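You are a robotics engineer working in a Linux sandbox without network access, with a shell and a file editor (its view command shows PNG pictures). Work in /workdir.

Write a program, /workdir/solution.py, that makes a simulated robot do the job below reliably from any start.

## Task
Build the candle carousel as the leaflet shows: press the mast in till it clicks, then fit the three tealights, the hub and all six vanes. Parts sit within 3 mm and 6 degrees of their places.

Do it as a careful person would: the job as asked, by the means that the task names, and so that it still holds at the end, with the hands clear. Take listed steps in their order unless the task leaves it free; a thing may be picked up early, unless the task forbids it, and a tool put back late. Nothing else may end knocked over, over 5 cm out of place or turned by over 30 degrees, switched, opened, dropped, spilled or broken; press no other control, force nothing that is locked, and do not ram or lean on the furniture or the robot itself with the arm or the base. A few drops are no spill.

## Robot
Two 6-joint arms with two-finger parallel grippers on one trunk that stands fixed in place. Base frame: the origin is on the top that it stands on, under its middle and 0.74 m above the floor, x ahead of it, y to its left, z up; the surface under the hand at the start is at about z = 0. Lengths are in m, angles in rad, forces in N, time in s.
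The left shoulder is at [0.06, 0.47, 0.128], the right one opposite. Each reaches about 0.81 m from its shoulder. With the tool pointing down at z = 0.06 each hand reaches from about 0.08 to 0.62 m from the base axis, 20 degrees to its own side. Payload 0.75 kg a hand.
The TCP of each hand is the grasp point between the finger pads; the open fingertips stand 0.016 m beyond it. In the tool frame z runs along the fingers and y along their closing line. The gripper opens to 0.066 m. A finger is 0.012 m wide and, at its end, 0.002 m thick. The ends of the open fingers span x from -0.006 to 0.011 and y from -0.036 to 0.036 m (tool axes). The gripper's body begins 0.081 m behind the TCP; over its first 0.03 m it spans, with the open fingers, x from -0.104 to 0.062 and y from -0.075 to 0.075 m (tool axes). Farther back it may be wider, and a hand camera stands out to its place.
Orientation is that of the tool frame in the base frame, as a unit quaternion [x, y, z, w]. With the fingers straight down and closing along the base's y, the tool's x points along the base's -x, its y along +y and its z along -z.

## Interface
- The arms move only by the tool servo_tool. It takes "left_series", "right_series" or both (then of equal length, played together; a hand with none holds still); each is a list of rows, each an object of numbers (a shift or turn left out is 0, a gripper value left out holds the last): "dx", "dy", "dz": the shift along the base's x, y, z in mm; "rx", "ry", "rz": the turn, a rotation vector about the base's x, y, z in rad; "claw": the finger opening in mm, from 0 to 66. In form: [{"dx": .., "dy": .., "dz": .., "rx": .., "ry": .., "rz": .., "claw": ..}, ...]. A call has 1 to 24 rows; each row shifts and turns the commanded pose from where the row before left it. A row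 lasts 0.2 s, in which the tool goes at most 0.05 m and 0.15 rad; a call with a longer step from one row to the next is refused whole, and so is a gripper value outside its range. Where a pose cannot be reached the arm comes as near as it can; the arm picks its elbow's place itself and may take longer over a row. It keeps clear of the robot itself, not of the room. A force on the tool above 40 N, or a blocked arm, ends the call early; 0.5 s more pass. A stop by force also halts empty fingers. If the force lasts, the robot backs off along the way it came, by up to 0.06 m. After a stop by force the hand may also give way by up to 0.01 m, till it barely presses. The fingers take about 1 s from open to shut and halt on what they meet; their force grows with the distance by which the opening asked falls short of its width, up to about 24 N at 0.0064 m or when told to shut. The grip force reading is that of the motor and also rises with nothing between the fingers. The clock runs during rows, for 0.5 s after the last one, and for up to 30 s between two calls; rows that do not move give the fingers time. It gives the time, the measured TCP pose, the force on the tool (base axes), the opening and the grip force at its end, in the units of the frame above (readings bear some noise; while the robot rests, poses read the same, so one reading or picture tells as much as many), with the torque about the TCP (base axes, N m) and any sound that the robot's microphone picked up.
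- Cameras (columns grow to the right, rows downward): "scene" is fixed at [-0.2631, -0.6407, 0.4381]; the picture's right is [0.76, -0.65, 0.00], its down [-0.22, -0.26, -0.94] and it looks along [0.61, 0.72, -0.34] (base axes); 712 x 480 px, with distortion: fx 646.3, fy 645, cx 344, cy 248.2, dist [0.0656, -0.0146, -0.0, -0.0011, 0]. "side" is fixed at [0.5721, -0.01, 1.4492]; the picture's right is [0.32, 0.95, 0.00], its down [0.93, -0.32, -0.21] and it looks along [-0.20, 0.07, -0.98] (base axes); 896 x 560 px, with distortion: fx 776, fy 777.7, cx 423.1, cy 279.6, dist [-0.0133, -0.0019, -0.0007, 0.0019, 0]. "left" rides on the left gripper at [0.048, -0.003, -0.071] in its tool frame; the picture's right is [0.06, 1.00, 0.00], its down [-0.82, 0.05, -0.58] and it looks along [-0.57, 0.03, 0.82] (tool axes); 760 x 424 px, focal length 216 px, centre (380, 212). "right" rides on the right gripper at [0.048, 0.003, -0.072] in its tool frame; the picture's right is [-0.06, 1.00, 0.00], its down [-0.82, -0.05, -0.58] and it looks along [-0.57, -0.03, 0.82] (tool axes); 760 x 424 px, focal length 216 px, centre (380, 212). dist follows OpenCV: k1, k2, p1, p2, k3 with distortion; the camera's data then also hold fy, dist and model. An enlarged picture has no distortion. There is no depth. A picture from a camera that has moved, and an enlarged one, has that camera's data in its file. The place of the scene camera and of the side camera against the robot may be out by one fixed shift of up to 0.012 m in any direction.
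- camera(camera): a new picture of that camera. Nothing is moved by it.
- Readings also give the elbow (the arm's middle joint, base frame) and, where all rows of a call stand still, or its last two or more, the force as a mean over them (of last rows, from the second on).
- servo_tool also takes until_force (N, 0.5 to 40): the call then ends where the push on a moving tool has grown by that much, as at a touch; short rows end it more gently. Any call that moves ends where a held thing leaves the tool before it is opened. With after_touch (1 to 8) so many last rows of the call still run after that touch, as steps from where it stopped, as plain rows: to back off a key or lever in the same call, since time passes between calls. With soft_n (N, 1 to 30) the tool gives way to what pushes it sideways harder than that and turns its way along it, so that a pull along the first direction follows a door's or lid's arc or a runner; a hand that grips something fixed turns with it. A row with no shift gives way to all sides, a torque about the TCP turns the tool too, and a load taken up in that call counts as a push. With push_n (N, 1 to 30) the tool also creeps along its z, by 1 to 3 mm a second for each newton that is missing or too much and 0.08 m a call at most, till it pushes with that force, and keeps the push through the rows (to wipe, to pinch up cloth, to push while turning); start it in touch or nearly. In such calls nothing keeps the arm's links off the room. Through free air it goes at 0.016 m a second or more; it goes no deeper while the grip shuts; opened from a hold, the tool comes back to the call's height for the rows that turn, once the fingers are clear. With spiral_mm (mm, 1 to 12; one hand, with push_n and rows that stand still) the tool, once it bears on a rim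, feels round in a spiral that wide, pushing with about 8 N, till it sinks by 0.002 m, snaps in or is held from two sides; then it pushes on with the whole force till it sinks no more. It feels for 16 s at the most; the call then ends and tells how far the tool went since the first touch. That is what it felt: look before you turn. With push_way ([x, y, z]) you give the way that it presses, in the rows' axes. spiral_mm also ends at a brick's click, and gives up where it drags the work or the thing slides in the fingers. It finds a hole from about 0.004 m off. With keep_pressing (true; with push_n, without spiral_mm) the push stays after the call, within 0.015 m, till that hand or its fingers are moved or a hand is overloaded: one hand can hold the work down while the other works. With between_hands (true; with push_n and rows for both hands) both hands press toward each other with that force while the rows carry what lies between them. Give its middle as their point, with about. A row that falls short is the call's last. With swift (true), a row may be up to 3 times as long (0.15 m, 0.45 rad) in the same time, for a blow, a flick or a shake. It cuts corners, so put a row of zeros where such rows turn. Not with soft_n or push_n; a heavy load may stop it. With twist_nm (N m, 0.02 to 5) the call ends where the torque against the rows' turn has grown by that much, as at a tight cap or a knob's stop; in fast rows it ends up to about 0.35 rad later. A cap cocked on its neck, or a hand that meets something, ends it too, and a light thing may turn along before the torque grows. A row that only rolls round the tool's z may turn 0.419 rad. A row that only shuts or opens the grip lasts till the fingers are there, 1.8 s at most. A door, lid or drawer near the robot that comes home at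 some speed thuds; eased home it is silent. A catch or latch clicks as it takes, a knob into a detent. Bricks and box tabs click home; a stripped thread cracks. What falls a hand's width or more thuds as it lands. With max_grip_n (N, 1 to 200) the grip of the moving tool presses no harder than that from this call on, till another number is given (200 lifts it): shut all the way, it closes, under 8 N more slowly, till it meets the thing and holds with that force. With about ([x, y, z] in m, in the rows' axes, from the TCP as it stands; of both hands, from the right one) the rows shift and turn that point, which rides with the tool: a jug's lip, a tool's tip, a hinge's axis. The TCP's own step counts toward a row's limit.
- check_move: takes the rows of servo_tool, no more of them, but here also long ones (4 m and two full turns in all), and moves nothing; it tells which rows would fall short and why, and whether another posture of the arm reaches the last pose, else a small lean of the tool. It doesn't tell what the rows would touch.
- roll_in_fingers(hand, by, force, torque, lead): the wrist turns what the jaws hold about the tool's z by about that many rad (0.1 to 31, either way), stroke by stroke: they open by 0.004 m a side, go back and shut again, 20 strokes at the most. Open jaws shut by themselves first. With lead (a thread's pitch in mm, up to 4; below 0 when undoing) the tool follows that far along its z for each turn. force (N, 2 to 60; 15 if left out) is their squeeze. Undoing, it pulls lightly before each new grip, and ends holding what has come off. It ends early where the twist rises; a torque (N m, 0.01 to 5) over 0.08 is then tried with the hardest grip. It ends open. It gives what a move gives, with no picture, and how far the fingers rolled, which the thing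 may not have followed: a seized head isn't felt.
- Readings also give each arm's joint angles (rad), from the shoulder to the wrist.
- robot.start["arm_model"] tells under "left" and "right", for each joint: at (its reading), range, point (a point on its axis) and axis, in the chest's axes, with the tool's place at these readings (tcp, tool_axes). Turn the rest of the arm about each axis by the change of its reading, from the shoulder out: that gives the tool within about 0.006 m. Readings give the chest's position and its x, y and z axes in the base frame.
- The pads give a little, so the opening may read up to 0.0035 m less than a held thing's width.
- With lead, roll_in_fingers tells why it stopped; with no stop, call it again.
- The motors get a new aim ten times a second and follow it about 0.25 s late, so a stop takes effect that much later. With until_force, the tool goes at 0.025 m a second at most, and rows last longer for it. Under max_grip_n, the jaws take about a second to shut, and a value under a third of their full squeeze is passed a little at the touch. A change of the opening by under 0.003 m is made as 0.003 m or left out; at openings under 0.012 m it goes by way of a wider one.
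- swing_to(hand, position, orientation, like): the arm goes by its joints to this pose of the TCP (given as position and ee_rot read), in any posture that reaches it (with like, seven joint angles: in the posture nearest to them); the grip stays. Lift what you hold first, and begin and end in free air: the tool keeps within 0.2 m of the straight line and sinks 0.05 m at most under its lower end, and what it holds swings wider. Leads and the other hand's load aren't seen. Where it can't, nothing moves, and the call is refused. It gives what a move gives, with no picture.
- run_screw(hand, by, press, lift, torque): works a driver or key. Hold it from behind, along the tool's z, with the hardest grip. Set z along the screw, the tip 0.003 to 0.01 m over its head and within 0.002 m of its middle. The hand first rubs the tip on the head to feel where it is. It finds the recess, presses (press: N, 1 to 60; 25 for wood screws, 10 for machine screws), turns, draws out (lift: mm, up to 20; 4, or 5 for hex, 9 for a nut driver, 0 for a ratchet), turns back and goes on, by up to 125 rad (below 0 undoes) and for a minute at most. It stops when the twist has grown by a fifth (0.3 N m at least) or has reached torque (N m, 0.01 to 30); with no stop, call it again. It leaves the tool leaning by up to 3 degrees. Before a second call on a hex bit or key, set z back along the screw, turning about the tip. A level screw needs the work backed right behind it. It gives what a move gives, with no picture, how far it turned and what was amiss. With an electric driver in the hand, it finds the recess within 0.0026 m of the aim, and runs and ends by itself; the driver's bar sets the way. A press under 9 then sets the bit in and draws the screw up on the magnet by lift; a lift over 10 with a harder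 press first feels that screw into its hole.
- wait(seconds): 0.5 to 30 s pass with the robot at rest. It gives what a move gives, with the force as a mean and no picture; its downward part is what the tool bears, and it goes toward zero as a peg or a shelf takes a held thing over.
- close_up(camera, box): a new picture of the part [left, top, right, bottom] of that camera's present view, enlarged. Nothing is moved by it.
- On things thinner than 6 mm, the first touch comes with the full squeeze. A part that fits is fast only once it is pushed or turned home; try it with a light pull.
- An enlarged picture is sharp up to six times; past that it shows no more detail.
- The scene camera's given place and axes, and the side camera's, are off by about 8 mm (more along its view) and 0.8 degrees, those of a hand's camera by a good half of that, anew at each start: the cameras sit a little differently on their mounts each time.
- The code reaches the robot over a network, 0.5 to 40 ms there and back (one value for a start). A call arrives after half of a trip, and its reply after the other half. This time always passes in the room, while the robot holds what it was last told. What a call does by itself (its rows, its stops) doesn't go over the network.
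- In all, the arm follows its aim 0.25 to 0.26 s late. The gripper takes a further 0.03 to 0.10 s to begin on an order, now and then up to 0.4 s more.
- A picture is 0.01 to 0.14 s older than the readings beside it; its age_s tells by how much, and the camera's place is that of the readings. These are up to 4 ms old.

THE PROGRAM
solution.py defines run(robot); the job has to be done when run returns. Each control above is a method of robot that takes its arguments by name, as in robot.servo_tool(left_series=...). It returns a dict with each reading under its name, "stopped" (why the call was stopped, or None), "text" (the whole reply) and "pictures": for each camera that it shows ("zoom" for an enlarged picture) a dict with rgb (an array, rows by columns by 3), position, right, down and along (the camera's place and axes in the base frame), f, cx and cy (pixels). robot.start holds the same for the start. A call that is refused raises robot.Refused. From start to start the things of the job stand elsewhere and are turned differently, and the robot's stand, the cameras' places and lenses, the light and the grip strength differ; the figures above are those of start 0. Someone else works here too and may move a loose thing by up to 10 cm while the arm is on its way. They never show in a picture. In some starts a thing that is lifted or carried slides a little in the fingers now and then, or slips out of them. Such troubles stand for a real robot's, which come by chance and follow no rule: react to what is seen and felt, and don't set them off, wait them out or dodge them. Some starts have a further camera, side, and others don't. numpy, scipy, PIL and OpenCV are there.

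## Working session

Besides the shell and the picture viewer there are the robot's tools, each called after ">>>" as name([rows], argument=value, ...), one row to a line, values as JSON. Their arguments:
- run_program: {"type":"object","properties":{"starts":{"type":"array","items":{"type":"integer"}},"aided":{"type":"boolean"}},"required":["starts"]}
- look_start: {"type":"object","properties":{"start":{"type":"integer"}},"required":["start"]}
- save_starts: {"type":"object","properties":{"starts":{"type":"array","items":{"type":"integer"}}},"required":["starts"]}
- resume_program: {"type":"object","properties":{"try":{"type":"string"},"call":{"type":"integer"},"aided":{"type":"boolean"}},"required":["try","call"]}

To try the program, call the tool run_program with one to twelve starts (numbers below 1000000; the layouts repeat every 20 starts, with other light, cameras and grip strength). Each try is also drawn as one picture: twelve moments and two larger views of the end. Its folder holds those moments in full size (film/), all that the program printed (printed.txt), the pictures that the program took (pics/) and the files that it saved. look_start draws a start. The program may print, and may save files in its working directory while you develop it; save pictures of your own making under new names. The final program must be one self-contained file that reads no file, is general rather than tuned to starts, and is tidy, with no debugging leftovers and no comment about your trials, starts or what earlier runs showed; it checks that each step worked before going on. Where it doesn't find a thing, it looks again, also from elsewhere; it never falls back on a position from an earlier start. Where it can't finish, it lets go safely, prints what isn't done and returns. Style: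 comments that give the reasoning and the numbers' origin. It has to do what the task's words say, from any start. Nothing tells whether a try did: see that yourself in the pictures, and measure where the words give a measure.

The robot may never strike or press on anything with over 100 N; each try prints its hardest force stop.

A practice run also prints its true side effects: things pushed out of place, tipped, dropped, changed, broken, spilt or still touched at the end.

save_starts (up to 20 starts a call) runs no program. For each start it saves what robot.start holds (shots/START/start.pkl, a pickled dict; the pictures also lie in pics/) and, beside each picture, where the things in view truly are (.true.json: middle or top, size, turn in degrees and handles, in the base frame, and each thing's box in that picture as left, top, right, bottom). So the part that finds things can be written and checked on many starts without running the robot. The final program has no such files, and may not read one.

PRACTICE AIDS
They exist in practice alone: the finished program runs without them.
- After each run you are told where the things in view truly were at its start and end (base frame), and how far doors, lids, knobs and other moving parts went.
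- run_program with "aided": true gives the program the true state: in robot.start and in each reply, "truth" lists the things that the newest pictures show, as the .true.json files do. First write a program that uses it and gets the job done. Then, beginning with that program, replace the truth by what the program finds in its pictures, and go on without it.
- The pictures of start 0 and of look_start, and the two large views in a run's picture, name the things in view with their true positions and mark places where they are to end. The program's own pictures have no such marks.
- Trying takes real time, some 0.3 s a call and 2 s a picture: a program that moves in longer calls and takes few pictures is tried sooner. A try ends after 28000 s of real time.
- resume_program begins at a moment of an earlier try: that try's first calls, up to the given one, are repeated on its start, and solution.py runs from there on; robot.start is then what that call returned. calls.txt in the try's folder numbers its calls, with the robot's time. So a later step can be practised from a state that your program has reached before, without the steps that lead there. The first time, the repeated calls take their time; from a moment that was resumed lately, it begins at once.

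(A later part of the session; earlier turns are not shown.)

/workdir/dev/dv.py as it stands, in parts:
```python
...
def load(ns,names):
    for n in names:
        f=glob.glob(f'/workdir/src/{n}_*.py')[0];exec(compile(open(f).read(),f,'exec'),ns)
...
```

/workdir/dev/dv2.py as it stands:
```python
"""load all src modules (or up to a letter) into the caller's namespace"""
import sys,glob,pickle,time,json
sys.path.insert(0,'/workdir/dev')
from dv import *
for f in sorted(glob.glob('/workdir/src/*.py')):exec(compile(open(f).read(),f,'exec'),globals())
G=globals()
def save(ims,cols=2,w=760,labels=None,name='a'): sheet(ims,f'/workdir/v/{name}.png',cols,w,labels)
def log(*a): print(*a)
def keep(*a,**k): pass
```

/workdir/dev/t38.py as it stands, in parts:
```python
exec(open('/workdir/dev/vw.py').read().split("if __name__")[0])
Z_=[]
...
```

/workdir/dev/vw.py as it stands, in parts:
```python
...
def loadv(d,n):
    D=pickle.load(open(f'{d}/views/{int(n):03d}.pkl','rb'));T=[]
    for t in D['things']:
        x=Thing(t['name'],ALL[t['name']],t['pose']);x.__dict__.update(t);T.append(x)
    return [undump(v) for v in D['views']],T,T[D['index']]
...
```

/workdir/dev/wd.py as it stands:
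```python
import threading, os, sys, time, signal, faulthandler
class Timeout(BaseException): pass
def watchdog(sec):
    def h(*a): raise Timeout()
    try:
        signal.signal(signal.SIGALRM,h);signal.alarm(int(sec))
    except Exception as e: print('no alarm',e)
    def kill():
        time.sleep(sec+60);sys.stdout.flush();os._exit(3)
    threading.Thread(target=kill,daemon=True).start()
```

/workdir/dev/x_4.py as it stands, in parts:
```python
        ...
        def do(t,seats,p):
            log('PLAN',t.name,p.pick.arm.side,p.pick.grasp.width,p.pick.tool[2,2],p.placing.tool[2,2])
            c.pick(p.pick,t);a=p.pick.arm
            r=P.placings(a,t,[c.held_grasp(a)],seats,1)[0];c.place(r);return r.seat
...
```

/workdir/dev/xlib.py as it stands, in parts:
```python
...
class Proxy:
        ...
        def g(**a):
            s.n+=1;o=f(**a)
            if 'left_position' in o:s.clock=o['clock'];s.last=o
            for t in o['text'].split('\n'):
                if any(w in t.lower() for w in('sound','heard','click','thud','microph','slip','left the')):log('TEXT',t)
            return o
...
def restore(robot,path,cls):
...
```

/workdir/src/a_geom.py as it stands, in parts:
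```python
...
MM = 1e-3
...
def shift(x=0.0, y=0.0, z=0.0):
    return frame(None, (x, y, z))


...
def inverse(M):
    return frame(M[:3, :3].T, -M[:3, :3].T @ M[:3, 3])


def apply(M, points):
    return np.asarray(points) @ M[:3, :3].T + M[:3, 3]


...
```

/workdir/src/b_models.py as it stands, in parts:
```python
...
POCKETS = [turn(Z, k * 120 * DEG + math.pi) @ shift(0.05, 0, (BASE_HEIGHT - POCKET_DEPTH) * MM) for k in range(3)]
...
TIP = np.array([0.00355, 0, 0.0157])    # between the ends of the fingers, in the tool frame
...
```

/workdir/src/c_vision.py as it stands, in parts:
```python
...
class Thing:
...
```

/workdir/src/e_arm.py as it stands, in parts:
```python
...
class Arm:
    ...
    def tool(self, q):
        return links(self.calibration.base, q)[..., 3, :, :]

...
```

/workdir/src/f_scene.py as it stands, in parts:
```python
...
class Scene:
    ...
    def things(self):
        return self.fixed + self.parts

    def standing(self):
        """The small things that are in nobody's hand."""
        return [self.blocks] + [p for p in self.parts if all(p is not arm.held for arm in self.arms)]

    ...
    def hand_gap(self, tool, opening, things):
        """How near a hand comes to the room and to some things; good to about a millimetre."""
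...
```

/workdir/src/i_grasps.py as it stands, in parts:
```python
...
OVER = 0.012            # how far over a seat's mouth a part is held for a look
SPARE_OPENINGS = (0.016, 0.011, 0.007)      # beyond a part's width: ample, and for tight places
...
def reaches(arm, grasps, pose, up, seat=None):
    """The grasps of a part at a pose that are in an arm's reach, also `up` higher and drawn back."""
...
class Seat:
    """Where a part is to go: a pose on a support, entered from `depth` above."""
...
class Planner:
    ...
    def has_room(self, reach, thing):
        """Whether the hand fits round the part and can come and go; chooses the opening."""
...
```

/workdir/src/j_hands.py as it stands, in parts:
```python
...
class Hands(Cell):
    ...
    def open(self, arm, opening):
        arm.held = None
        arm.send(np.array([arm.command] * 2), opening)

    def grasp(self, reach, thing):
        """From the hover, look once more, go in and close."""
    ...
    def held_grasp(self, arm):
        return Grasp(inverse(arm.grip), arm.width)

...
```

```bash
cd /workdir; cat src/i_grasps.py src/j_hands.py
```

```text
# --------------------------------------------------------------------------
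# Ways to hold each part, and which of them an arm can use where
# --------------------------------------------------------------------------

HOVER = 0.045           # how far back from a grasp the hand stops to look
LIFT = 0.035            # takes a peg out of its hole and over the blocks beside it
OVER = 0.012            # how far over a seat's mouth a part is held for a look
SPARE_OPENINGS = (0.016, 0.011, 0.007)      # beyond a part's width: ample, and for tight places
LEAST_GAP = 1.5 * MM    # about twice the error of a corrected move


class Grasp:
    """`hold` is the tool's pose in the part's frame; `seats` tells if the part may be put in its place so."""

    def __init__(self, hold, width, cost=0.0, seats=True):
        self.hold, self.width, self.cost, self.seats = hold, width, cost, seats


def pinches(centre, closing, approach, width, depth, leans, cost=0.0, seats=True):
    """Grasps on one pair of faces (mm), leaning about the closing line, with the camera on either side.

    The fingertips go `depth` beyond the centre.
    """
    for lean in leans:
        z = rot(closing * lean * DEG) @ approach
        for y in (closing, -closing):
            R = np.c_[np.cross(y, z), y, z]
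            hold = frame(R, (np.array(centre) + depth * z) * MM - R @ TIP)
            yield Grasp(hold, width * MM, cost + 0.5 * (lean / 45) ** 2, seats)


def mast_grasps():
    for azimuth in range(0, 180, 20):
        for grasp in pinches((0, 0, 112), heading(azimuth), -Z, 12.5, 3, range(-90, 91, 15)):
            # The camera can't see the foot from straight above it.
            grasp.cost += 3 * (np.linalg.norm(apply(grasp.hold, [0.048, 0, -0.072])[:2]) < 0.035)
            yield grasp


def hub_grasps():
    for azimuth in range(0, 180, 20):
        yield from pinches((0, 0, 24), heading(azimuth), -Z, 15, 3, range(-45, 46, 15))
        yield from pinches((0, 0, 5), heading(azimuth), Z, 56.2, 3, range(-60, 61, 30), 1, False)


def tealight_grasps():
    """Across the lobes, or from a straight flank to the lobe opposite."""
    for azimuth in (90, 135, 225):
        closing = heading(azimuth)
        extent = CUP @ closing[:2]
        lobe = CUP[np.argmax(extent)]
        along = lobe - closing[:2] * (lobe @ closing[:2] - (extent.max() + extent.min()) / 2)
        yield from pinches((*along, CUP_HEIGHT - 3.5), closing, -Z, np.ptp(extent), 3, range(-50, 51, 10))
        # For one that has fallen over.
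        yield from pinches((*along, 6), closing, Z, np.ptp(extent), 3, range(-100, 101, 25), 1, False)


def vane_grasps():
    for x in (2, 7, 12):
        yield from pinches((x, 0, 8), Y, -Z, SHANK_WIDTH, 3, range(-60, 61, 15), 0.02 * x)
    for x in (13, 27):
        yield from pinches((x, 0, 3), Y, Z, SHANK_WIDTH, 2, range(-45, 46, 15), 0.5, False)
    for side in (1, -1):
        yield from pinches((14, side * 1, SHANK_HEIGHT / 2), Z, -side * Y, SHANK_HEIGHT, 2, range(-45, 46, 15), 0.5, False)
        yield from pinches((0, side * 1, -8), X, -side * Y, 7, 2, range(-30, 31, 30), 1, False)
    # Across the shank's edges, for one that lies aslant.
    for roll in (-60, -35, -17, 17, 35, 60):
        closing = rot(roll * DEG * X) @ Z
        width = np.abs(closing) @ [0, SHANK_WIDTH, SHANK_HEIGHT]
        for side in (1, -1):
            yield from pinches((14, 0, SHANK_HEIGHT / 2), closing, side * np.cross(X, closing), width, 2.5,
                               range(-40, 41, 20), 1.2, False)
    for closing, width in ((X, 7), (Y, 5)):
        yield from pinches((0, 0, -9), closing, Z, width, 3, range(-60, 61, 20), 0.6, False)
    # On the petal, 9 mm in from its edge, which leaves all of the shank free for the other hand.
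    R = PETAL[:3, :3]
    for x, y, inward in ((40, 8, -90), (40, -8, 90), (54, 5, -130), (54, -5, 130), (57, 0, 180)):
        centre = apply(PETAL, np.array([x, y, 0]) * MM) / MM
        yield from pinches(centre, R @ Z, R @ heading(inward), 1.7, 1, range(-30, 31, 15), 0.2, False)


@functools.cache
def grasps_of(name):
    """Those of a part's grasps in which the closing fingers meet nothing but the two faces."""
    grasps = {"mast": mast_grasps, "hub": hub_grasps, "tealight": tealight_grasps, "vane": vane_grasps}[name]()
    return [g for g in grasps
            if gap_to_hand(inverse(g.hold), SHAPES[name], fingers_shape(round(g.width / MM + 3)), 0.01) > 0.5 * MM]


class Reach:
    """An arm at a part with a grasp: the tool's pose, the angles at the hover before it, and how far to open."""

    def __init__(self, arm, grasp, tool, hover, cost, seat=None):
        self.arm, self.grasp, self.tool, self.hover, self.cost, self.seat = arm, grasp, tool, hover, cost, seat
        self.opening = None


def awkwardness(q):
    """Grows toward a straight elbow or wrist, where the calibration and the control are at their worst."""
    return 0.08 / (q[..., 2] - 0.4) + 0.08 / (np.abs(q[..., 4]) - 0.15) + 0.04 * q[..., 3] ** 2


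def reaches(arm, grasps, pose, up, seat=None):
    """The grasps of a part at a pose that are in an arm's reach, also `up` higher and drawn back."""
    if not grasps:
        return []
    tools = pose @ np.array([g.hold for g in grasps])
    q = arm.angles(np.array([tools, tools @ shift(z=-HOVER), shift(z=up) @ tools]), 1)
    cost = awkwardness(q[0]) + np.where(np.abs(q - q[0]).max((0, 2)) < 0.8, 0, np.nan)
    return [Reach(arm, g, tools[k], q[1 if seat is None else 2, k], cost[k] + g.cost / 2, seat)
            for k, g in enumerate(grasps) if np.isfinite(cost[k])]


def cheapest(options, check, count, tries=150):
    """Check options from the cheapest on, till `count` have passed; the check may add to their cost."""
    passed = []
    for option in sorted(options, key=lambda o: o.cost)[:tries]:
        if len(passed) >= count and option.cost > passed[count - 1].cost:
            break
        if check(option):
            passed = sorted(passed + [option], key=lambda o: o.cost)
    return passed[:count]


class Seat:
    """Where a part is to go: a pose on a support, entered from `depth` above."""

    def __init__(self, support, local, depth, cost=0.0):
        self.support, self.local, self.depth, self.cost = support, local, depth, cost

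    @property
    def pose(self):
        return self.support.pose @ self.local


class Pair:
    """A pick and a placing; with a `meeting`, they are for different hands."""

    def __init__(self, pick, placing, extra):
        self.pick, self.placing, self.extra, self.meeting = pick, placing, extra, None

    @property
    def cost(self):
        return self.pick.cost + self.placing.cost + self.extra


class Planner:
    def __init__(self, scene):
        self.scene, self.arms = scene, scene.arms

    def has_room(self, reach, thing):
        """Whether the hand fits round the part and can come and go; chooses the opening."""
        arm, scene = reach.arm, self.scene
        pose = reach.tool @ inverse(reach.grasp.hold)
        others = [t for t in scene.standing() if t is not thing]
        best = -1
        for spare in SPARE_OPENINGS:
            opening = min(max(reach.grasp.width + spare, 0.014), WIDE_OPEN)
            gap = 1
            for back in (0, 0.012, 0.028):
                if gap > 0:
                    gap = min(gap, scene.hand_gap(reach.tool @ shift(z=-back), opening,
                                                  others + [Thing(thing.name, thing.shape, pose)]))
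            if gap > best + 1 * MM:
                best, reach.opening = gap, opening
            if gap > 2 * LEAST_GAP:
                break
        if best < LEAST_GAP or scene.hand_gap(shift(z=0.02) @ reach.tool, reach.grasp.width, others) < LEAST_GAP:
            return False
        reach.cost += LEAST_GAP / best
        return scene.link_gap(arm, np.array([arm.angles(reach.tool, 1), reach.hover])).min() > 0.01

    def picks(self, arm, thing, grasps, count):
        return cheapest(reaches(arm, grasps, thing.pose, LIFT), lambda reach: self.has_room(reach, thing), count)

    def placings(self, arm, thing, grasps, seats, count):
        options = [reach for seat in seats for reach in reaches(arm, grasps, seat.pose, seat.depth + OVER, seat)]
        return cheapest(options, lambda reach: self.has_room(reach, thing), count)

    def direct(self, thing, seats):
        """The best pick from which the same grasp can also seat the part, with that placing."""
        grasps, pairs = [g for g in grasps_of(thing.name) if g.seats], []
        for arm in self.arms:
            picks = {reach.grasp: reach for reach in reaches(arm, grasps, thing.pose, LIFT)}
            for seat in seats:
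                for placing in reaches(arm, list(picks), seat.pose, seat.depth + OVER, seat):
                    pairs.append(Pair(picks[placing.grasp], placing, seat.cost))
        return self.best_pair(pairs, thing, lambda pair: True)

    def best_pair(self, pairs, thing, check):
        """The cheapest pair whose two reaches have room and that passes a check; None if there is none."""
        room, best, checks = {}, None, 0
        for pair in sorted(pairs, key=lambda p: p.cost):
            if best and pair.cost >= best.cost or checks > 150:
                break
            for reach in (pair.pick, pair.placing):
                if reach not in room:
                    room[reach], checks = self.has_room(reach, thing), checks + 0.25
                if not room[reach]:
                    break
            else:
                if not best or pair.cost < best.cost:
                    checks += 1
                    if check(pair) and (not best or pair.cost < best.cost):
                        best = pair
        return best

    def spots(self, thing):
        """Free places on the board, in reach of both arms, to stand a part on."""
        others = cKDTree(np.vstack([apply(t.pose, t.shape.corners)[:, :2] for t in self.scene.standing() if t is not thing]))
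        spots = []
        for x, y in itertools.product((-0.13, -0.1, -0.06), np.arange(-0.2, 0.21, 0.04)):
            free = min(others.query([x, y])[0], math.hypot(x - self.scene.base.pose[0, 3], y) - BASE_RADIUS * MM)
            if free > thing.shape.radius + 0.008:
                spots.append((abs(y) + 0.2 * max(0.05 - free, 0) / 0.05, x, y))
        return [Seat(self.scene.board, shift(x, y, BOARD_TOP) @ turn(Z, spin * DEG), 0.0, cost)
                for cost, x, y in sorted(spots)[:4] for spin in range(0, 360, 30)]

    def by_way_of_board(self, thing, seats):
        """A pick, and a place to stand the part on from which another grasp can seat it."""
        spots, onward = self.spots(thing), {}
        grasps = [g for g in grasps_of(thing.name) if g.seats]
        pairs = []
        for arm in self.arms:
            picks = {reach.grasp: reach for reach in reaches(arm, grasps, thing.pose, LIFT)}
            pairs += [Pair(picks[placing.grasp], placing, spot.cost) for spot in spots
                      for placing in reaches(arm, list(picks), spot.pose, OVER, spot)]

        def leads_on(pair):
            spot = pair.placing.seat
            if spot not in onward and len(onward) < 16:
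                pose, thing.pose = thing.pose, spot.pose
                onward[spot] = self.direct(thing, seats)
                thing.pose = pose
            return onward.get(spot) is not None

        return self.best_pair(pairs, thing, leads_on)

    def meeting(self, giver, given, taker, taken, thing):
        """Where two hands can hold a part at once, with these grasps: (giver's reach, taker's reach), or None."""
        openings = []
        for mine, theirs in ((given, taken), (taken, given)):
            beside = [Thing("fingers", fingers_shape(round(theirs.width / MM)), theirs.hold),
                      Thing("gripper", GRIPPER, theirs.hold)]
            opening = max(mine.width + 0.012, 0.015)
            for back in (0, 0.012, 0.028):
                tool = inverse(mine.hold @ shift(z=-back))
                fingers = fingers_shape(round(opening / MM))
                if any(gap_to_hand(tool @ t.pose, t.shape, fingers, 0.005) < 2.5 * LEAST_GAP for t in beside):
                    return None
            openings.append(opening)
        # The hands face each other across the robot, pointing downward as far as they can.
        z1, z2 = given.hold[:3, 2], taken.hold[:3, 2]
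        across = unit(z1 - z2)
        down = unit(np.cross(across, np.cross(z1 + z2 + 0.01 * given.hold[:3, 0], across)))
        own = np.c_[across, down, np.cross(across, down)]
        toward = SIDE[giver.side] * Y
        R = np.array([rot(a * DEG * Z) @ rot(b * DEG * X) @ rot(c * DEG * toward) @ np.c_[toward, -Z, np.cross(toward, -Z)]
                      for a in (-40, -20, 0, 20, 40) for b in (-25, 0, 25) for c in range(-180, 180, 30)]) @ own.T
        R = R[((R @ z1)[:, 2] < 0.2) & ((R @ z2)[:, 2] < 0.2)]
        middle = (giver.calibration.base[:3, 3] + taker.calibration.base[:3, 3]) / 2
        places = np.array([(x, middle[1] + y, z) for x in (-0.17, -0.12) for y in (-0.12, 0, 0.12) for z in (0.09, 0.14)])
        poses = np.tile(np.eye(4), (len(places), len(R), 1, 1))
        poses[..., :3, :3], poses[..., :3, 3] = R, places[:, None] - R @ thing.shape.centre
        poses = poses.reshape(-1, 4, 4)
        q = np.array([arm.angles(np.array([poses @ g.hold, poses @ g.hold @ shift(z=-HOVER)]), 1)
                      for arm, g in ((giver, given), (taker, taken))])
        cost = awkwardness(q[:, 0]).sum(0) + 4 * poses[:, 2, 3] + np.where(np.abs(q[:, 0] - q[:, 1]).max((0, 2)) < 0.8, 0, np.nan)
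        for k in [k for k in np.argsort(cost)[:40] if np.isfinite(cost[k])]:
            balls = [arm_balls(arm, q[i, 0, k], openings[i], False) for i, arm in enumerate((giver, taker))]
            if (min(self.scene.arm_gap(arm, q[i, :, k], openings[i], False, False).min()
                    for i, arm in enumerate((giver, taker))) > ROUTE_MARGIN
                    and self.scene.room_gap(apply(poses[k], thing.shape.outposts())).min() > ROUTE_MARGIN
                    and self.scene.cloud().query(apply(poses[k], thing.shape.outposts()))[0].min() > ROUTE_MARGIN
                    and min(ball_gap(*(b[:LINK_BALLS] for b in balls[i]), *balls[1 - i]) for i in (0, 1)) > 0.01):
                both = (Reach(giver, given, poses[k] @ given.hold, q[0, 0, k], cost[k]),
                        Reach(taker, taken, poses[k] @ taken.hold, q[1, 1, k], 0))
                both[0].opening, both[1].opening = openings
                return both
        return None

    def from_hand_to_hand(self, thing, seats, holding=None):
        """A pick for one hand (or the grasp it is `holding`), and a placing for the other, that can meet."""
        grasps, pairs = grasps_of(thing.name), []
        for giver in [holding.arm] if holding else self.arms:
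            picks = [holding] if holding else self.picks(giver, thing, grasps, 14)
            placings = self.placings(giver.other, thing, [g for g in grasps if g.seats], seats, 14) if picks else []
            pairs += [Pair(pick, placing, placing.seat.cost) for pick in picks for placing in placings]
        best = None
        for pair in sorted(pairs, key=lambda p: p.cost):
            if best and pair.cost + 0.8 > best.cost:
                break
            pair.meeting = self.meeting(pair.pick.arm, pair.pick.grasp, pair.placing.arm, pair.placing.grasp, thing)
            if pair.meeting:
                pair.extra += pair.meeting[0].cost
                best = pair if not best or pair.cost < best.cost else best
        return best
# --------------------------------------------------------------------------
# Picking up, handing over and putting in place, each checked by eye
# --------------------------------------------------------------------------

POSTURE_DOUBT = prior(1.2 * MM, 0.6 * DEG)      # how far two postures of the calibrated arms disagree


def loosened(information, by):
    """A belief after some more doubt has come in."""
    return np.linalg.inv(np.linalg.inv(information + prior(0.005, 0.15)) + np.linalg.inv(by))


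def turned_belief(information, R):
    both = np.kron(np.eye(2), R)
    return both @ information @ both.T


def middle_of(thing):
    return apply(thing.pose, thing.shape.centre)


class Hands(Cell):
    def __init__(self, robot):
        super().__init__(robot)
        self.planner = Planner(self.scene)

    def close_look(self, arm, thing):
        return self.look(arm, middle_of(thing), thing.shape.radius + 0.008)

    def refit(self, thing, views, belief):
        """Fit a thing near where it is believed to be, then farther off; tells whether it is there."""
        expected, things = thing.pose, self.scene.things
        best = Fit(), expected, belief
        for reaches, belief in (((3, 2, 1.5, 1), belief), ((10, 7, 4, 2.5, 1.5, 1), loosened(belief, prior(0.006, 0.15)))):
            thing.pose = expected
            fit = fit_edges([(view, thing) for view in views], [thing], things, reaches, belief)
            if fit.share > best[0].share + 0.05:
                best = fit, thing.pose, belief
            if fit.share > 0.8:
                break
        fit, pose, belief = best
        found = fit.share > thing.shape.least_share and fit.count >= 25
        log("refit", thing.name, "share %.2f" % fit.share, fit.count, difference(expected, pose) / [MM, MM, MM, DEG, DEG, DEG])
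        thing.pose = pose if found else expected
        if found:
            thing.information = fit.information + belief
        keep(self, "view", views, thing)
        return found

    def sight(self, arm, thing):
        return self.refit(thing, [self.close_look(arm, thing)], loosened(thing.information, POSTURE_DOUBT))

    def sight_held(self, arm, view=None):
        """Measure how the part lies in the fingers: they fix it across their faces, but it may slide between them."""
        thing = arm.held
        belief = turned_belief(prior(np.array([1.5, 0.5, 1.5]) * MM, np.array([3, 5, 2]) * DEG), arm.pose[:3, :3])
        found = self.refit(thing, [view or self.close_look(arm, thing)], belief)
        arm.grip = inverse(arm.pose) @ thing.pose
        return found

    def shut(self, arm, width):
        """Close the fingers; tells whether they have met something of this width."""
        arm.send(np.array([arm.command] * 2), 0.0)
        log("shut on", arm.opening / MM, "of", width / MM, arm.reply[arm.side + "_finger_force"])
        # The pads give by up to 3.5 mm; a petal still shows as a fraction of a millimetre.
        return width - 0.0045 < arm.opening < width + 0.003

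    def open(self, arm, opening):
        arm.held = None
        arm.send(np.array([arm.command] * 2), opening)

    def grasp(self, reach, thing):
        """From the hover, look once more, go in and close."""
        arm = reach.arm
        tool = thing.pose @ reach.grasp.hold
        arm.go(tool @ shift(z=-0.014), 0.02, within=1 * MM)
        arm.go(tool, 0.006, within=1.3 * MM)
        log("at grasp", (apply(arm.pose, TIP) - apply(tool, TIP)) / MM)
        if arm.miss(tool) > 3 * MM or not self.shut(arm, reach.grasp.width):
            self.open(arm, reach.opening)
            arm.go(arm.pose @ shift(z=-HOVER), 0.02)
            raise Trouble("the fingers missed the " + thing.name)
        # The closing fingers draw the part to their middle.
        grip = inverse(arm.pose) @ thing.pose
        grip[1, 3] -= apply(grip @ reach.grasp.hold, TIP)[1]
        arm.held, arm.grip, arm.width = thing, grip, reach.grasp.width
        thing.pose = arm.pose @ grip

    def pick(self, reach, thing):
        arm = reach.arm
        self.travel(arm, reach.hover, reach.opening)
        if not self.sight(arm, thing):
            raise Trouble("the %s is not where it was" % thing.name)
        self.grasp(reach, thing)
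        arm.go(shift(z=0.004) @ arm.pose, 0.004, rest=0)
        arm.go(shift(z=LIFT) @ reach.tool, 0.012)
        if not self.sight_held(arm):
            raise Trouble("the %s is not in the fingers" % thing.name)

    def sight_both(self, arm, seat):
        """One picture of the held part and its seat: what is off in the calibration then cancels."""
        thing = arm.held
        at = apply(seat.pose, thing.shape.entry)
        view = self.look(arm, (at + middle_of(thing)) / 2, 0.065)
        if not self.sight_held(arm, view):
            raise Trouble("the %s is not in the fingers" % thing.name)
        if seat.support is not self.scene.board:
            if not self.refit(seat.support, [view], loosened(seat.support.information, POSTURE_DOUBT)):
                raise Trouble("the %s is not where it was" % seat.support.name)

    def lower(self, arm, seat, height, step, within=None):
        """Take the held part to this height over its seat. Gives how far above that it has stayed."""
        point = apply(arm.grip, arm.held.shape.entry)
        goal = shift(z=height) @ seat.pose @ inverse(arm.grip)
        arm.go(goal, step, within, point)
        miss = apply(arm.pose, point) - apply(goal, point)
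        log("lowered to", height / MM, miss / MM, difference(goal, arm.pose)[3:] / DEG, arm.reply[arm.side + "_contact_force"])
        return miss[2]

    def enter(self, arm, seat):
        """Get the held part a little way into its seat; if it stays on the rim, look and aim again."""
        for _ in range(4):
            self.sight_both(arm, seat)
            self.lower(arm, seat, seat.depth + 0.003, 0.008, 0.9 * MM)
            # The arm gives about 1 mm per newton, so a part on the rim is pressed with some 6 N only.
            if self.lower(arm, seat, max(seat.depth - 0.007, 0), 0.003) < 0.004:
                return
            self.lower(arm, seat, seat.depth + 0.006, 0.006)
        raise Trouble("the %s doesn't go in" % arm.held.name)

    def let_go(self, arm, opening):
        self.open(arm, opening)
        arm.go(arm.pose @ shift(z=-0.01), 0.005, rest=0)
        arm.go(arm.pose @ shift(z=0.01 - HOVER), 0.02)

    def held_grasp(self, arm):
        return Grasp(inverse(arm.grip), arm.width)

    def place(self, reach):
        arm, seat, thing = reach.arm, reach.seat, reach.arm.held
        self.travel(arm, reach.hover)
        self.enter(arm, seat)
        self.lower(arm, seat, -0.001, 0.003)
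        if thing.shape is MAST:
            self.press_home(arm)
        self.let_go(arm, reach.opening)
        thing.pose, thing.information = seat.pose, prior(1.5 * MM, 2 * DEG)
        self.sight(arm, thing)
        log("placed", thing.name, difference(seat.pose, thing.pose) / [MM, MM, MM, DEG, DEG, DEG])

    def press_home(self, arm):
        for force in (18, 24, 30):
            reply = arm.call(self.robot.servo_tool, **{arm.side + "_series": [{}] * 7}, push_n=force, push_way=[0, 0, -1])
            if "heard" in reply["text"]:
                break
        arm.anchor()

    def hand_over(self, giving, taking):
        giver, taker, thing = giving.arm, taking.arm, giving.arm.held
        self.travel(giver, giving.hover)
        self.travel(taker, taking.hover, taking.opening)
        if not self.sight(taker, thing):
            raise Trouble("the %s is not in the fingers" % thing.name)
        giver.grip = inverse(giver.pose) @ thing.pose
        self.grasp(taking, thing)
        self.let_go(giver, giving.opening)
        if not self.sight_held(taker):
            raise Trouble("the %s is not in the fingers" % thing.name)
```

```bash
cd /workdir; cat dev/xlib.py dev/x_4.py dev/build.py dev/vw.py dev/off.py; ls runs | tail -30; ls runs/018_start25; tail -40 runs/018_start25/log.txt
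```

```text
import sys,time,pickle,traceback,os; sys.path.insert(0,'/workdir/dev')
from wd import *
np.set_printoptions(precision=2,suppress=True,linewidth=170)
def dump_view(v):
    return dict(rgb=cv2.imencode('.png',v.rgb)[1],f=v.f,cx=v.middle[0]+.5,cy=v.middle[1]+.5,pose=v.pose,cast=v.cast,side=v.arm.side,read=v.read_angles,
      blockers=[(b.name,round(abs(b.shape.corners[:,1]).min()*2000),b.pose) for b in v.blockers])
def dump_cal(c):
    return {a.side:(a.calibration.nominal_base,a.calibration.nominal_mount,a.calibration.errors) for a in c.arms}
_logf=None;_P=None;_nv=0
def log(*a):
    global _logf
    if _logf is None:_logf=open('log.txt','w')
    print('%4d %5.0f'%(_P.n,_P.clock) if _P else '',*a,file=_logf,flush=True)
class Proxy:
    def __init__(s,r):
        global _P
        s.r=r;s.n=0;s.clock=0;s.start=r.start;s.Refused=r.Refused;_P=s;s.last=r.start
    def __getattr__(s,k):
        f=getattr(s.r,k)
        def g(**a):
            s.n+=1;o=f(**a)
            if 'left_position' in o:s.clock=o['clock'];s.last=o
            for t in o['text'].split('\n'):
                if any(w in t.lower() for w in('sound','heard','click','thud','microph','slip','left the')):log('TEXT',t)
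            return o
        return g
def tdump(t):return {k:v for k,v in t.__dict__.items() if k!='shape'}
def keep(c,what,views=None,thing=None):
    global _nv
    if what=='view':
        _nv+=1;os.makedirs('views',exist_ok=True)
        pickle.dump(dict(views=[dump_view(v) for v in views],things=[tdump(t) for t in c.scene.things],index=[t is thing for t in c.scene.things].index(True) if any(t is thing for t in c.scene.things) else -1,n=_P.n),open('views/%03d.pkl'%_nv,'wb'));log('   view',_nv);return
    S=dict(n=_P.n,start=_P.start,last=_P.last,base=tdump(c.scene.base),parts=[tdump(t) for t in c.scene.parts],extra=getattr(c,'extra',None),
      arms=[dict(cal=a.calibration.__dict__,lag=a.lag.__dict__,held=c.scene.parts.index(a.held) if a.held else None,rest={k:v for k,v in a.__dict__.items() if k in('command','casts','grip','width')}) for a in c.arms])
    pickle.dump(S,open('state_%s.pkl'%what,'wb'));log('STATE',what,'call',_P.n)
def restore(robot,path,cls):
    S=pickle.load(open(path,'rb'));now=robot.start;p=Proxy(robot);p.start=S['start'];p.n=S['n'];c=cls(p)
    c.scene.base.__dict__.update(S['base']);c.scene.parts=[]
    for d in S['parts']:
        t=Thing(d['name'],SHAPES[d['name']],d['pose']);t.__dict__.update(d);c.scene.parts.append(t)
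    c.scene.mast=c.scene.parts[0];c.extra=S['extra']
    for a,d in zip(c.arms,S['arms']):
        a.calibration.__dict__.update(d['cal']);a.lag.__dict__.update(d['lag']);a.__dict__.update(d['rest']);a.held=None if d['held'] is None else c.scene.parts[d['held']]
        a.note(S['last'])
        if 'left_position' in now:log('resume offset',np.array(now[a.side+'_position'])-S['last'][a.side+'_position']);a.note(now)
    p.last=S['last'];return c
def guarded(f,sec=1500):
    watchdog(sec);t0=time.time()
    try:f()
    except (Exception,Timeout) as e:log(traceback.format_exc());print('EXC',repr(e))
    log('real',time.time()-t0,'cpu',time.process_time())
def run(robot):
    def go():
        c=Hands(Proxy(robot));V=c.survey();sc=c.scene;P=c.planner
        pickle.dump(dict(views=[dump_view(v) for v in V],cal=dump_cal(c)),open('survey.pkl','wb'))
        sc.parts+=find_parts(V,sc,dict(vane=6,tealight=3,hub=1),[sc.mast]);del V
        def do(t,seats,p):
            log('PLAN',t.name,p.pick.arm.side,p.pick.grasp.width,p.pick.tool[2,2],p.placing.tool[2,2])
            c.pick(p.pick,t);a=p.pick.arm
            r=P.placings(a,t,[c.held_grasp(a)],seats,1)[0];c.place(r);return r.seat
        seats=[Seat(sc.base,shift(z=.006)@turn(Z,k*30*DEG),.014) for k in range(12)]
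        do(sc.mast,seats,P.direct(sc.mast,seats));sc.mast.pose=sc.base.pose@seats[0].local;keep(c,'mast')
        seats=[Seat(sc.base,p,.008) for p in POCKETS]
        for t in [t for t in sc.parts if t.name=='tealight']:
            try:
                p=P.direct(t,seats)
                if not p:
                    p=P.by_way_of_board(t,seats);do(t,[p.placing.seat],p);p=P.direct(t,seats)
                seats.remove(do(t,seats,p))
            except Trouble as e:
                log(traceback.format_exc());print(e)
                if any(a.held for a in c.arms):return
        keep(c,'tea')
        hub=[t for t in sc.parts if t.name=='hub'][0];seats=[Seat(sc.mast,shift(z=.132)@turn(Z,k*20*DEG),.018) for k in range(18)]
        p=P.direct(hub,seats);c.pick(p.pick,hub);a=p.pick.arm;keep(c,'hub_held')
        s=SIDE[a.side];mid=(c.left.calibration.base[1,3]+c.right.calibration.base[1,3])/2
        for lean in(80,60):
            for sp in(0,90,-90,180):
                q=a.angles(frame(rot(X*s*lean*DEG)@DOWN@rot(Z*sp*DEG),[-.15,mid-s*.05,.2]),1)
                if not np.isnan(q).any():break
            else:continue
            break
        c.travel(a,q);eyes=[]
        for lean in((75,90),(60,90),(45,75)):
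            eyes0=[apply(hub.pose,[0,0,.2])]*2
            q=c.viewpoint(a.other,hub,.08,lean,eyes+eyes0)
            if q is None or c.scene.arm_gap(a.other,q[None])[0]<.01:log('none');continue
            c.travel(a.other,q);z=c.close_look(a.other,hub);eyes.append(z.pose[:3,3]);keep(c,'view',[z],hub)
        keep(c,'hub_shown')
    guarded(go,1300)
"""python3 dev/build.py [driver.py]  -> solution.py = src modules (+ xlib + dev driver); no driver = final (log lines stripped)"""
import sys,glob,os,re
os.chdir('/workdir')
parts=[open(f).read().rstrip('\n') for f in sorted(glob.glob('src/*.py'))]
if len(sys.argv)>1:parts+=[open(f).read().rstrip('\n') for f in ['dev/xlib.py']+sys.argv[1:]]
s='\n\n\n'.join(parts)+'\n'
if len(sys.argv)==1:s=re.sub(r'(?m)^ *(log|keep)\(.*\n','',s)
open('solution.py','w').write(s)
import py_compile;py_compile.compile('solution.py',doraise=True,cfile='/tmp/x.pyc');print('built',len(open('solution.py').readlines()),'lines')
"""python3 dev/vw.py run_dir n[:i] ... [-raw] -> v/a.png"""
exec(open('/workdir/dev/sv.py').read())
ALL=dict(SHAPES,board=BOARD,blocks=BLOCKS,base=BASE)
def loadv(d,n):
    D=pickle.load(open(f'{d}/views/{int(n):03d}.pkl','rb'));T=[]
    for t in D['things']:
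        x=Thing(t['name'],ALL[t['name']],t['pose']);x.__dict__.update(t);T.append(x)
    return [undump(v) for v in D['views']],T,T[D['index']]
if __name__=='__main__':
    a=[x for x in sys.argv[2:] if x[0]!='-'];ims=[];L=[];d=sys.argv[1]
    for s in a:
        if '/' in s:d=s;continue
        V,T,t=loadv(d,s.split(':')[0])
        for v in ([V[int(s.split(':')[1])]] if ':' in s else V):
            ims.append(v.rgb if '-raw' in sys.argv else overlay(G,v,T[1:],T));L.append(s)
    c=3 if '-3' in sys.argv else 2
    save(ims,min(c,len(ims)),760 if c==2 else 520,L)
"""offline cell from a survey"""
exec(open('/workdir/dev/sv.py').read())
class FakeRobot: pass
def offline(path,cls=None):
    k=int(path.split('start')[1].split('/')[0]);r=FakeRobot();r.start=pickle.load(open(f'/workdir/shots/{k%20}/start.pkl','rb'))
    c=(cls or Hands)(r);D=pickle.load(open(path,'rb'))
    for a in c.arms:
        a.calibration.nominal_base,a.calibration.nominal_mount,e=D['cal'][a.side];a.calibration.adopt(e)
        a.read_angles=c.posture(a,*PARKED)-a.calibration.offsets
    c.scene.parts+=[Thing(n,SHAPES[n],p) for n,p in pickle.load(open(path+'.found','rb'))]
    return c
def desc(r):return '%s w%.0f lean%.0f c%.2f'%(r.arm.side[0],r.grasp.width*1e3,math.degrees(math.acos(-r.tool[2,2])),r.cost)
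010_start8
010_start9
011_start0
012_start2
013_start20
013_start21
013_start22
013_start23
013_start25
013_start26
013_start27
013_start28
013_start30
013_start31
013_start32
013_start33
014_start21
014_start25
014_start30
014_start34
014_start35
014_start36
014_start37
014_start38
015_start21
015_start25
016_start21
017_start21
018_start25
018_start30
calls.txt
film
film.png
log.txt
pics
printed.txt
solution.py
state_mast.pkl
survey.pkl
views
  36    54 hub [1.15 1.13 1.39 1.39] share 0.81 [112.55 249.38  10.12]
  36    54 PLAN mast left 0.0125 -0.9659258262890683 -0.9659258262890683
  39    70 refit mast share 0.93 226 [-0.18  0.02  0.98  0.43 -0.73  0.18]
  39    70    view 1
  43    74 at grasp [ 0.48  0.74 -0.26]
  44    75 shut on 11.9 of 12.5 33.3
  47    78 refit mast share 0.96 220 [ 0.46 -0.49 -0.37 -0.16 -0.45 -0.2 ]
  47    78    view 2
  49    81 refit mast share 0.92 156 [ 0.25 -0.34 -1.24 -0.18 -0.15  0.  ]
  49    81    view 3
  49    81 refit base share 0.97 228 [ 0.4  -0.13 -0.94 -0.17 -0.21 -0.03]
  49    81    view 4
  54    86 lowered to 17.0 [ 0.24  2.47 -2.01] [ 0.77 -0.3  -0.16] [2.4, -3.9, -2.0]
  55    88 lowered to 7.0 [ 0.38 -0.    1.73] [ 0.22 -0.42 -0.48] [4.1, -7.8, 1.1]
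  56    89 lowered to -1.0 [ 0.39 -0.23  2.62] [ 0.18 -0.52 -0.55] [4.0, -6.7, 2.5]
  58    93 TEXT heard: snap
  63    97 refit mast share 0.89 228 [-0.17  0.36  0.83 -0.27 -0.17  0.15]
  63    97    view 5
  63    97 placed mast [-0.17  0.36  0.83 -0.27 -0.17  0.15]
  63    97 STATE mast call 63
  63    97 PLAN tealight left 0.038608030252785495 -0.987012008378702 -0.9852804446856903
  65   100 refit tealight share 0.91 231 [ 0.31  1.19 -0.08  0.48 -0.07 -0.91]
  65   100    view 6
  68   104 at grasp [-0.57  0.43 -1.52]
  69   105 shut on 37.1 of 38.6080302527855 32.8
  72   107 refit tealight share 0.79 252 [-0.28  0.62  0.7   1.87 -0.45 -0.32]
  72   107    view 7
  72   107 Traceback (most recent call last):
  File "solution.py", line 2129, in guarded
    try:f()
        ~^^
  File "solution.py", line 2151, in go
    seats.remove(do(t,seats,p))
                 ~~^^^^^^^^^^^
  File "solution.py", line 2142, in do
    r=P.placings(a,t,[c.held_grasp(a)],seats,1)[0];c.place(r);return r.seat
      ~~~~~~~~~~~~~~~~~~~~~~~~~~~~~~~~~~~~~~~~~^^^
IndexError: list index out of range

  72   107 real 179.03735160827637 cpu 14.210803085
```

View /workdir/start0/pics/000_scene.png

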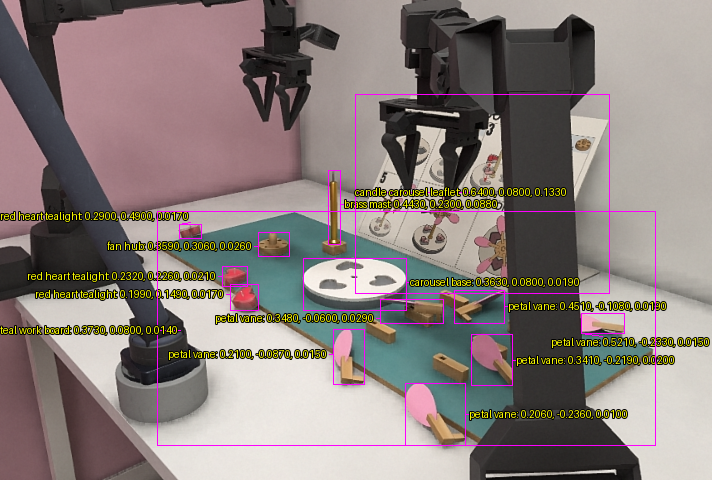

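```bash
cd /workdir; cat dev/sv.py | head -60; cat > dev/t43.py <<'E'
exec(open('/workdir/dev/vw.py').read().split("if __name__")[0])
exec(open('/workdir/dev/xlib.py').read().split("def guarded")[0].replace("open('log.txt','w')","sys.stdout"))
class FR:
    Refused=Exception
for d in ('runs/018_start25','runs/018_start30'):
    r=FR();r.start={}
    c=restore(r,d+'/state_mast.pkl',Hands)
    n=len(os.listdir(d+'/views'))
    V,T,t=loadv(d,n)
    a=[x for x in c.arms if x.side==V[0].arm_side][0] if hasattr(V[0],'arm_side') else c.left
    D=pickle.load(open(f'{d}/views/{n:03d}.pkl','rb'));a=getattr(c,D['views'][0]['side']);a.read_angles=D['views'][0]['read']
    th=c.scene.things[D['index']];th.pose=t.pose;a.held=th;a.grip=inverse(a.pose)@th.pose;a.width=.0386
    seats=[Seat(c.scene.base,p,.008) for p in POCKETS];g=c.held_grasp(a)
    print('tip in part',apply(g.hold,TIP)/MM)
    for s in seats:
        for re in reaches(a,[g],s.pose,s.depth+OVER,s):
            for spare in SPARE_OPENINGS:
                o=g.width+spare;pose=re.tool@inverse(g.hold)
                print(spare,[ (x.name,round(c.scene.hand_gap(re.tool,o,[x])/MM,1)) for x in c.scene.standing()[:2]+[Thing('self',th.shape,pose)]],c.scene.hand_gap(re.tool,o,[])/MM)
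E
timeout 100 python3 dev/t43.py
```

```text
exec(open('/workdir/dev/dv2.py').read())
class Dummy: pass
def undump(d):
    v=View(dict(rgb=cv2.imdecode(d['rgb'],1),f=d['f'],cx=d['cx'],cy=d['cy']),d['pose'],d['cast'])
    v.blockers=[Thing(n,fingers_shape(o) if n=='fingers' else GRIPPER,p) for n,o,p in d['blockers']];v.side=d['side'];v.read_angles=d['read'];return v
def load_survey(path):
    D=pickle.load(open(path,'rb'));return [undump(d) for d in D['views']],D
def truth(k):
    T={}
    for f in glob.glob(f'/workdir/shots/{k%20}/pics/*.true.json'):
        for t in json.load(open(f))['things']:T[(t['name'],tuple(t['centre']))]=t
    T=list(T.values());b=[t for t in T if 'board' in t['name']][0]['centre']
    for t in T:t['w']=np.array(t['centre'])-[b[0],b[1],0]
    return T
def relocalised(path):
    V,D=load_survey(path);cache=path+'.loc';sc=Scene([])
    import os
    if os.path.exists(cache):
        for v,(p,b) in zip(V,pickle.load(open(cache,'rb'))):v.pose=p;v.blockers[0 if v.side=='left' else 1].pose=b
        return V,D
    out=[]
    for v in V:
        tool=v.blockers[0 if v.side=='left' else 1]
        fit_edges([(v,t) for t in sc.fixed],[v,tool],sc.things,(5,3,2,1),prior(.0015,.005));out.append((v.pose,tool.pose))
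    pickle.dump(out,open(cache,'wb'));return V,D
BBOX={'vane':np.array([.0405,0,.003]),'hub':np.array([0,0,.017]),'tealight':np.array([0,0,.012]),'mast':np.array([0,0,.075])}
def compare(found,k,verbose=True):
    T=truth(k);out=[]
    for t in T:
        n=[x for x in ('vane','hub','tealight') if x in t['name']]
        if not n:continue
        F=[f for f in found if f.name==n[0]];d=[np.linalg.norm(apply(f.pose,BBOX[f.name])-t['w']) for f in F]
        if not F or min(d)>.02:out.append((n[0],t['w'],None));continue
        f=F[int(np.argmin(d))];dy=(yaw(f.pose)/DEG-t['yaw']+180)%360-180
        if n[0]=='tealight':dy=(dy+270)%360-180
        if n[0]=='hub':dy=(dy+30)%60-30
        out.append((n[0],t['w'],np.r_[(apply(f.pose,BBOX[f.name])-t['w'])/MM,dy,tilt(f.pose)/DEG-t['tilt']]))
    return out
def crops(V,at,things,n=4,half=.07,size=300,scene=None):
    t=Thing('x',VANE,shift(*at)@shift(-.04));out=[]
    for v in best_views(V,t,[],n):
        px,d=v.project(np.array(at));r=half*v.f/d;k=size/(2*r)
        w=View(dict(rgb=cv2.warpAffine(v.rgb,np.array([[k,0,size/2-k*px[0]],[0,k,size/2-k*px[1]]]),(size,size),flags=cv2.INTER_CUBIC),f=v.f*k,cx=size/2+k*(v.middle[0]-px[0])+.5,cy=size/2+k*(v.middle[1]-px[1])+.5),v.pose,v.cast);w.blockers=v.blockers
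        out.append(overlay(G,w,things,scene))
    return out+[np.zeros((size,size,3),np.uint8)]*(n-len(out))
tip in part [-3.29 -3.02  9.29]
0.016 [('blocks', np.float64(-1.1)), ('mast', np.float64(-1.1)), ('self', np.float64(-1.1))] -1.0647460455236144
0.011 [('blocks', np.float64(-1.0)), ('mast', np.float64(-1.0)), ('self', np.float64(-1.0))] -1.02371267053478
0.007 [('blocks', np.float64(-1.0)), ('mast', np.float64(-1.0)), ('self', np.float64(-1.0))] -0.9908859705437083
0.016 [('blocks', np.float64(-1.0)), ('mast', np.float64(-1.0)), ('self', np.float64(-1.0))] -0.9664830815312824
0.011 [('blocks', np.float64(-0.9)), ('mast', np.float64(-0.9)), ('self', np.float64(-0.9))] -0.9169535841024555
0.007 [('blocks', np.float64(-0.9)), ('mast', np.float64(-0.9)), ('self', np.float64(-0.9))] -0.8773299861593968
tip in part [-3.14 -2.81  9.57]
0.016 [('blocks', np.float64(-1.4)), ('mast', np.float64(-1.4)), ('self', np.float64(-1.4))] -1.439842903133901
0.011 [('blocks', np.float64(-1.4)), ('mast', np.float64(-1.4)), ('self', np.float64(-1.4))] -1.35021247837502
0.007 [('blocks', np.float64(-1.3)), ('mast', np.float64(-1.3)), ('self', np.float64(-1.3))] -1.2785081385679082
0.016 [('blocks', np.float64(-1.6)), ('mast', np.float64(-1.6)), ('self', np.float64(-1.6))] -1.573153541649181
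0.011 [('blocks', np.float64(-1.5)), ('mast', np.float64(-1.5)), ('self', np.float64(-1.5))] -1.4952023194085318
0.007 [('blocks', np.float64(-1.4)), ('mast', np.float64(-1.4)), ('self', np.float64(-1.4))] -1.4328413416160068
```

```bash
cd /workdir; python3 - <<'E'
import re
s=open('src/i_grasps.py').read()
s=s.replace('''    def has_room(self, reach, thing):
        """Whether the hand fits round the part and can come and go; chooses the opening."""
        arm, scene = reach.arm, self.scene
        pose = reach.tool @ inverse(reach.grasp.hold)
''','''    def has_room(self, reach, thing):
        """Whether the hand fits round the part and can come and go; chooses the opening."""
        arm, scene = reach.arm, self.scene
        # A part that is already held a little deeper than planned may drop the last bit into its seat.
        tool = shift(z=0.004 * (arm.held is thing)) @ reach.tool
        pose = tool @ inverse(reach.grasp.hold)
''')
s=s.replace("gap = min(gap, scene.hand_gap(reach.tool @ shift(z=-back), opening,","gap = min(gap, scene.hand_gap(tool @ shift(z=-back), opening,")
open('src/i_grasps.py','w').write(s)
s=open('dev/x_4.py').read()
a=s.index("        c=Hands(Proxy");b=s.index("        def do(")
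s=s[:a]+"        c=restore(robot,'/workdir/runs/018_start25/state_mast.pkl',Hands);sc=c.scene;P=c.planner\n"+s[b:]
a=s.index("        seats=[Seat(sc.base,shift(z=.006)");b=s.index("        seats=[Seat(sc.base,p,.008)")
s=s[:a]+s[b:]
open('dev/x_5.py','w').write(s)
E
cat dev/wd.py; python3 dev/build.py dev/x_5.py
```

```text
import threading, os, sys, time, signal, faulthandler
class Timeout(BaseException): pass
def watchdog(sec):
    def h(*a): raise Timeout()
    try:
        signal.signal(signal.SIGALRM,h);signal.alarm(int(sec))
    except Exception as e: print('no alarm',e)
    def kill():
        time.sleep(sec+60);sys.stdout.flush();os._exit(3)
    threading.Thread(target=kill,daemon=True).start()
built 2170 lines
```

>>> resume_program(try="018_start25", call=63)

```text
start 25: the program ran to its end; ended at 255 s after 108 calls; force stops 0; side effects: carousel hub is still touched; picture: runs/019_start25/film.png
truly, at the start (base frame, m): red heart tealight middle [0.197, 0.272, 0.021], turned 55.0 degrees; red heart tealight middle [0.143, 0.183, 0.015], turned -53.0 degrees; red heart tealight middle [0.255, 0.344, 0.021], turned 113.0 degrees; fan hub middle [0.435, 0.229, 0.026], turned 116.0 degrees; petal vane middle [0.125, -0.002, 0.013], turned 146.0 degrees; petal vane middle [0.309, -0.192, 0.021], turned 143.0 degrees; petal vane middle [0.43, -0.174, 0.019], turned -134.0 degrees; petal vane middle [0.104, -0.239, 0.011], turned 64.0 degrees; petal vane middle [0.294, -0.416, 0.014], turned -160.0 degrees; petal vane middle [0.403, -0.328, 0.016], turned 17.0 degrees; brass mast middle [0.393, 0.13, 0.088], turned -90.0 degrees; carousel base middle [0.313, -0.02, 0.019], turned -90.0 degrees; teal work board middle [0.323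, -0.02, 0.014], turned -90.0 degrees; candle carousel leaflet middle [0.595, -0.033, 0.133], turned -89.0 degrees
truly, at the end (base frame, m): red heart tealight middle [0.263, -0.02, 0.035], turned -89.0 degrees; red heart tealight middle [0.339, -0.062, 0.035], turned 30.0 degrees; red heart tealight middle [0.339, 0.022, 0.035], turned 150.0 degrees; fan hub middle [0.17, 0.03, 0.197], turned -152.0 degrees; petal vane middle [0.125, -0.002, 0.013], turned 146.0 degrees; petal vane middle [0.309, -0.192, 0.021], turned 143.0 degrees; petal vane middle [0.43, -0.174, 0.019], turned -134.0 degrees; petal vane middle [0.104, -0.239, 0.011], turned 64.0 degrees; petal vane middle [0.294, -0.416, 0.014], turned -160.0 degrees; petal vane middle [0.403, -0.328, 0.016], turned 17.0 degrees; brass mast middle [0.313, -0.02, 0.09], turned 178.0 degrees; carousel base middle [0.313, -0.02, 0.019], turned -90.0 degrees; teal work board middle [0.323, -0.02, 0.014], turned -90.0 degrees; candle carousel leaflet middle [0.595, -0.033, 0.133], turned -89.0 degrees
```

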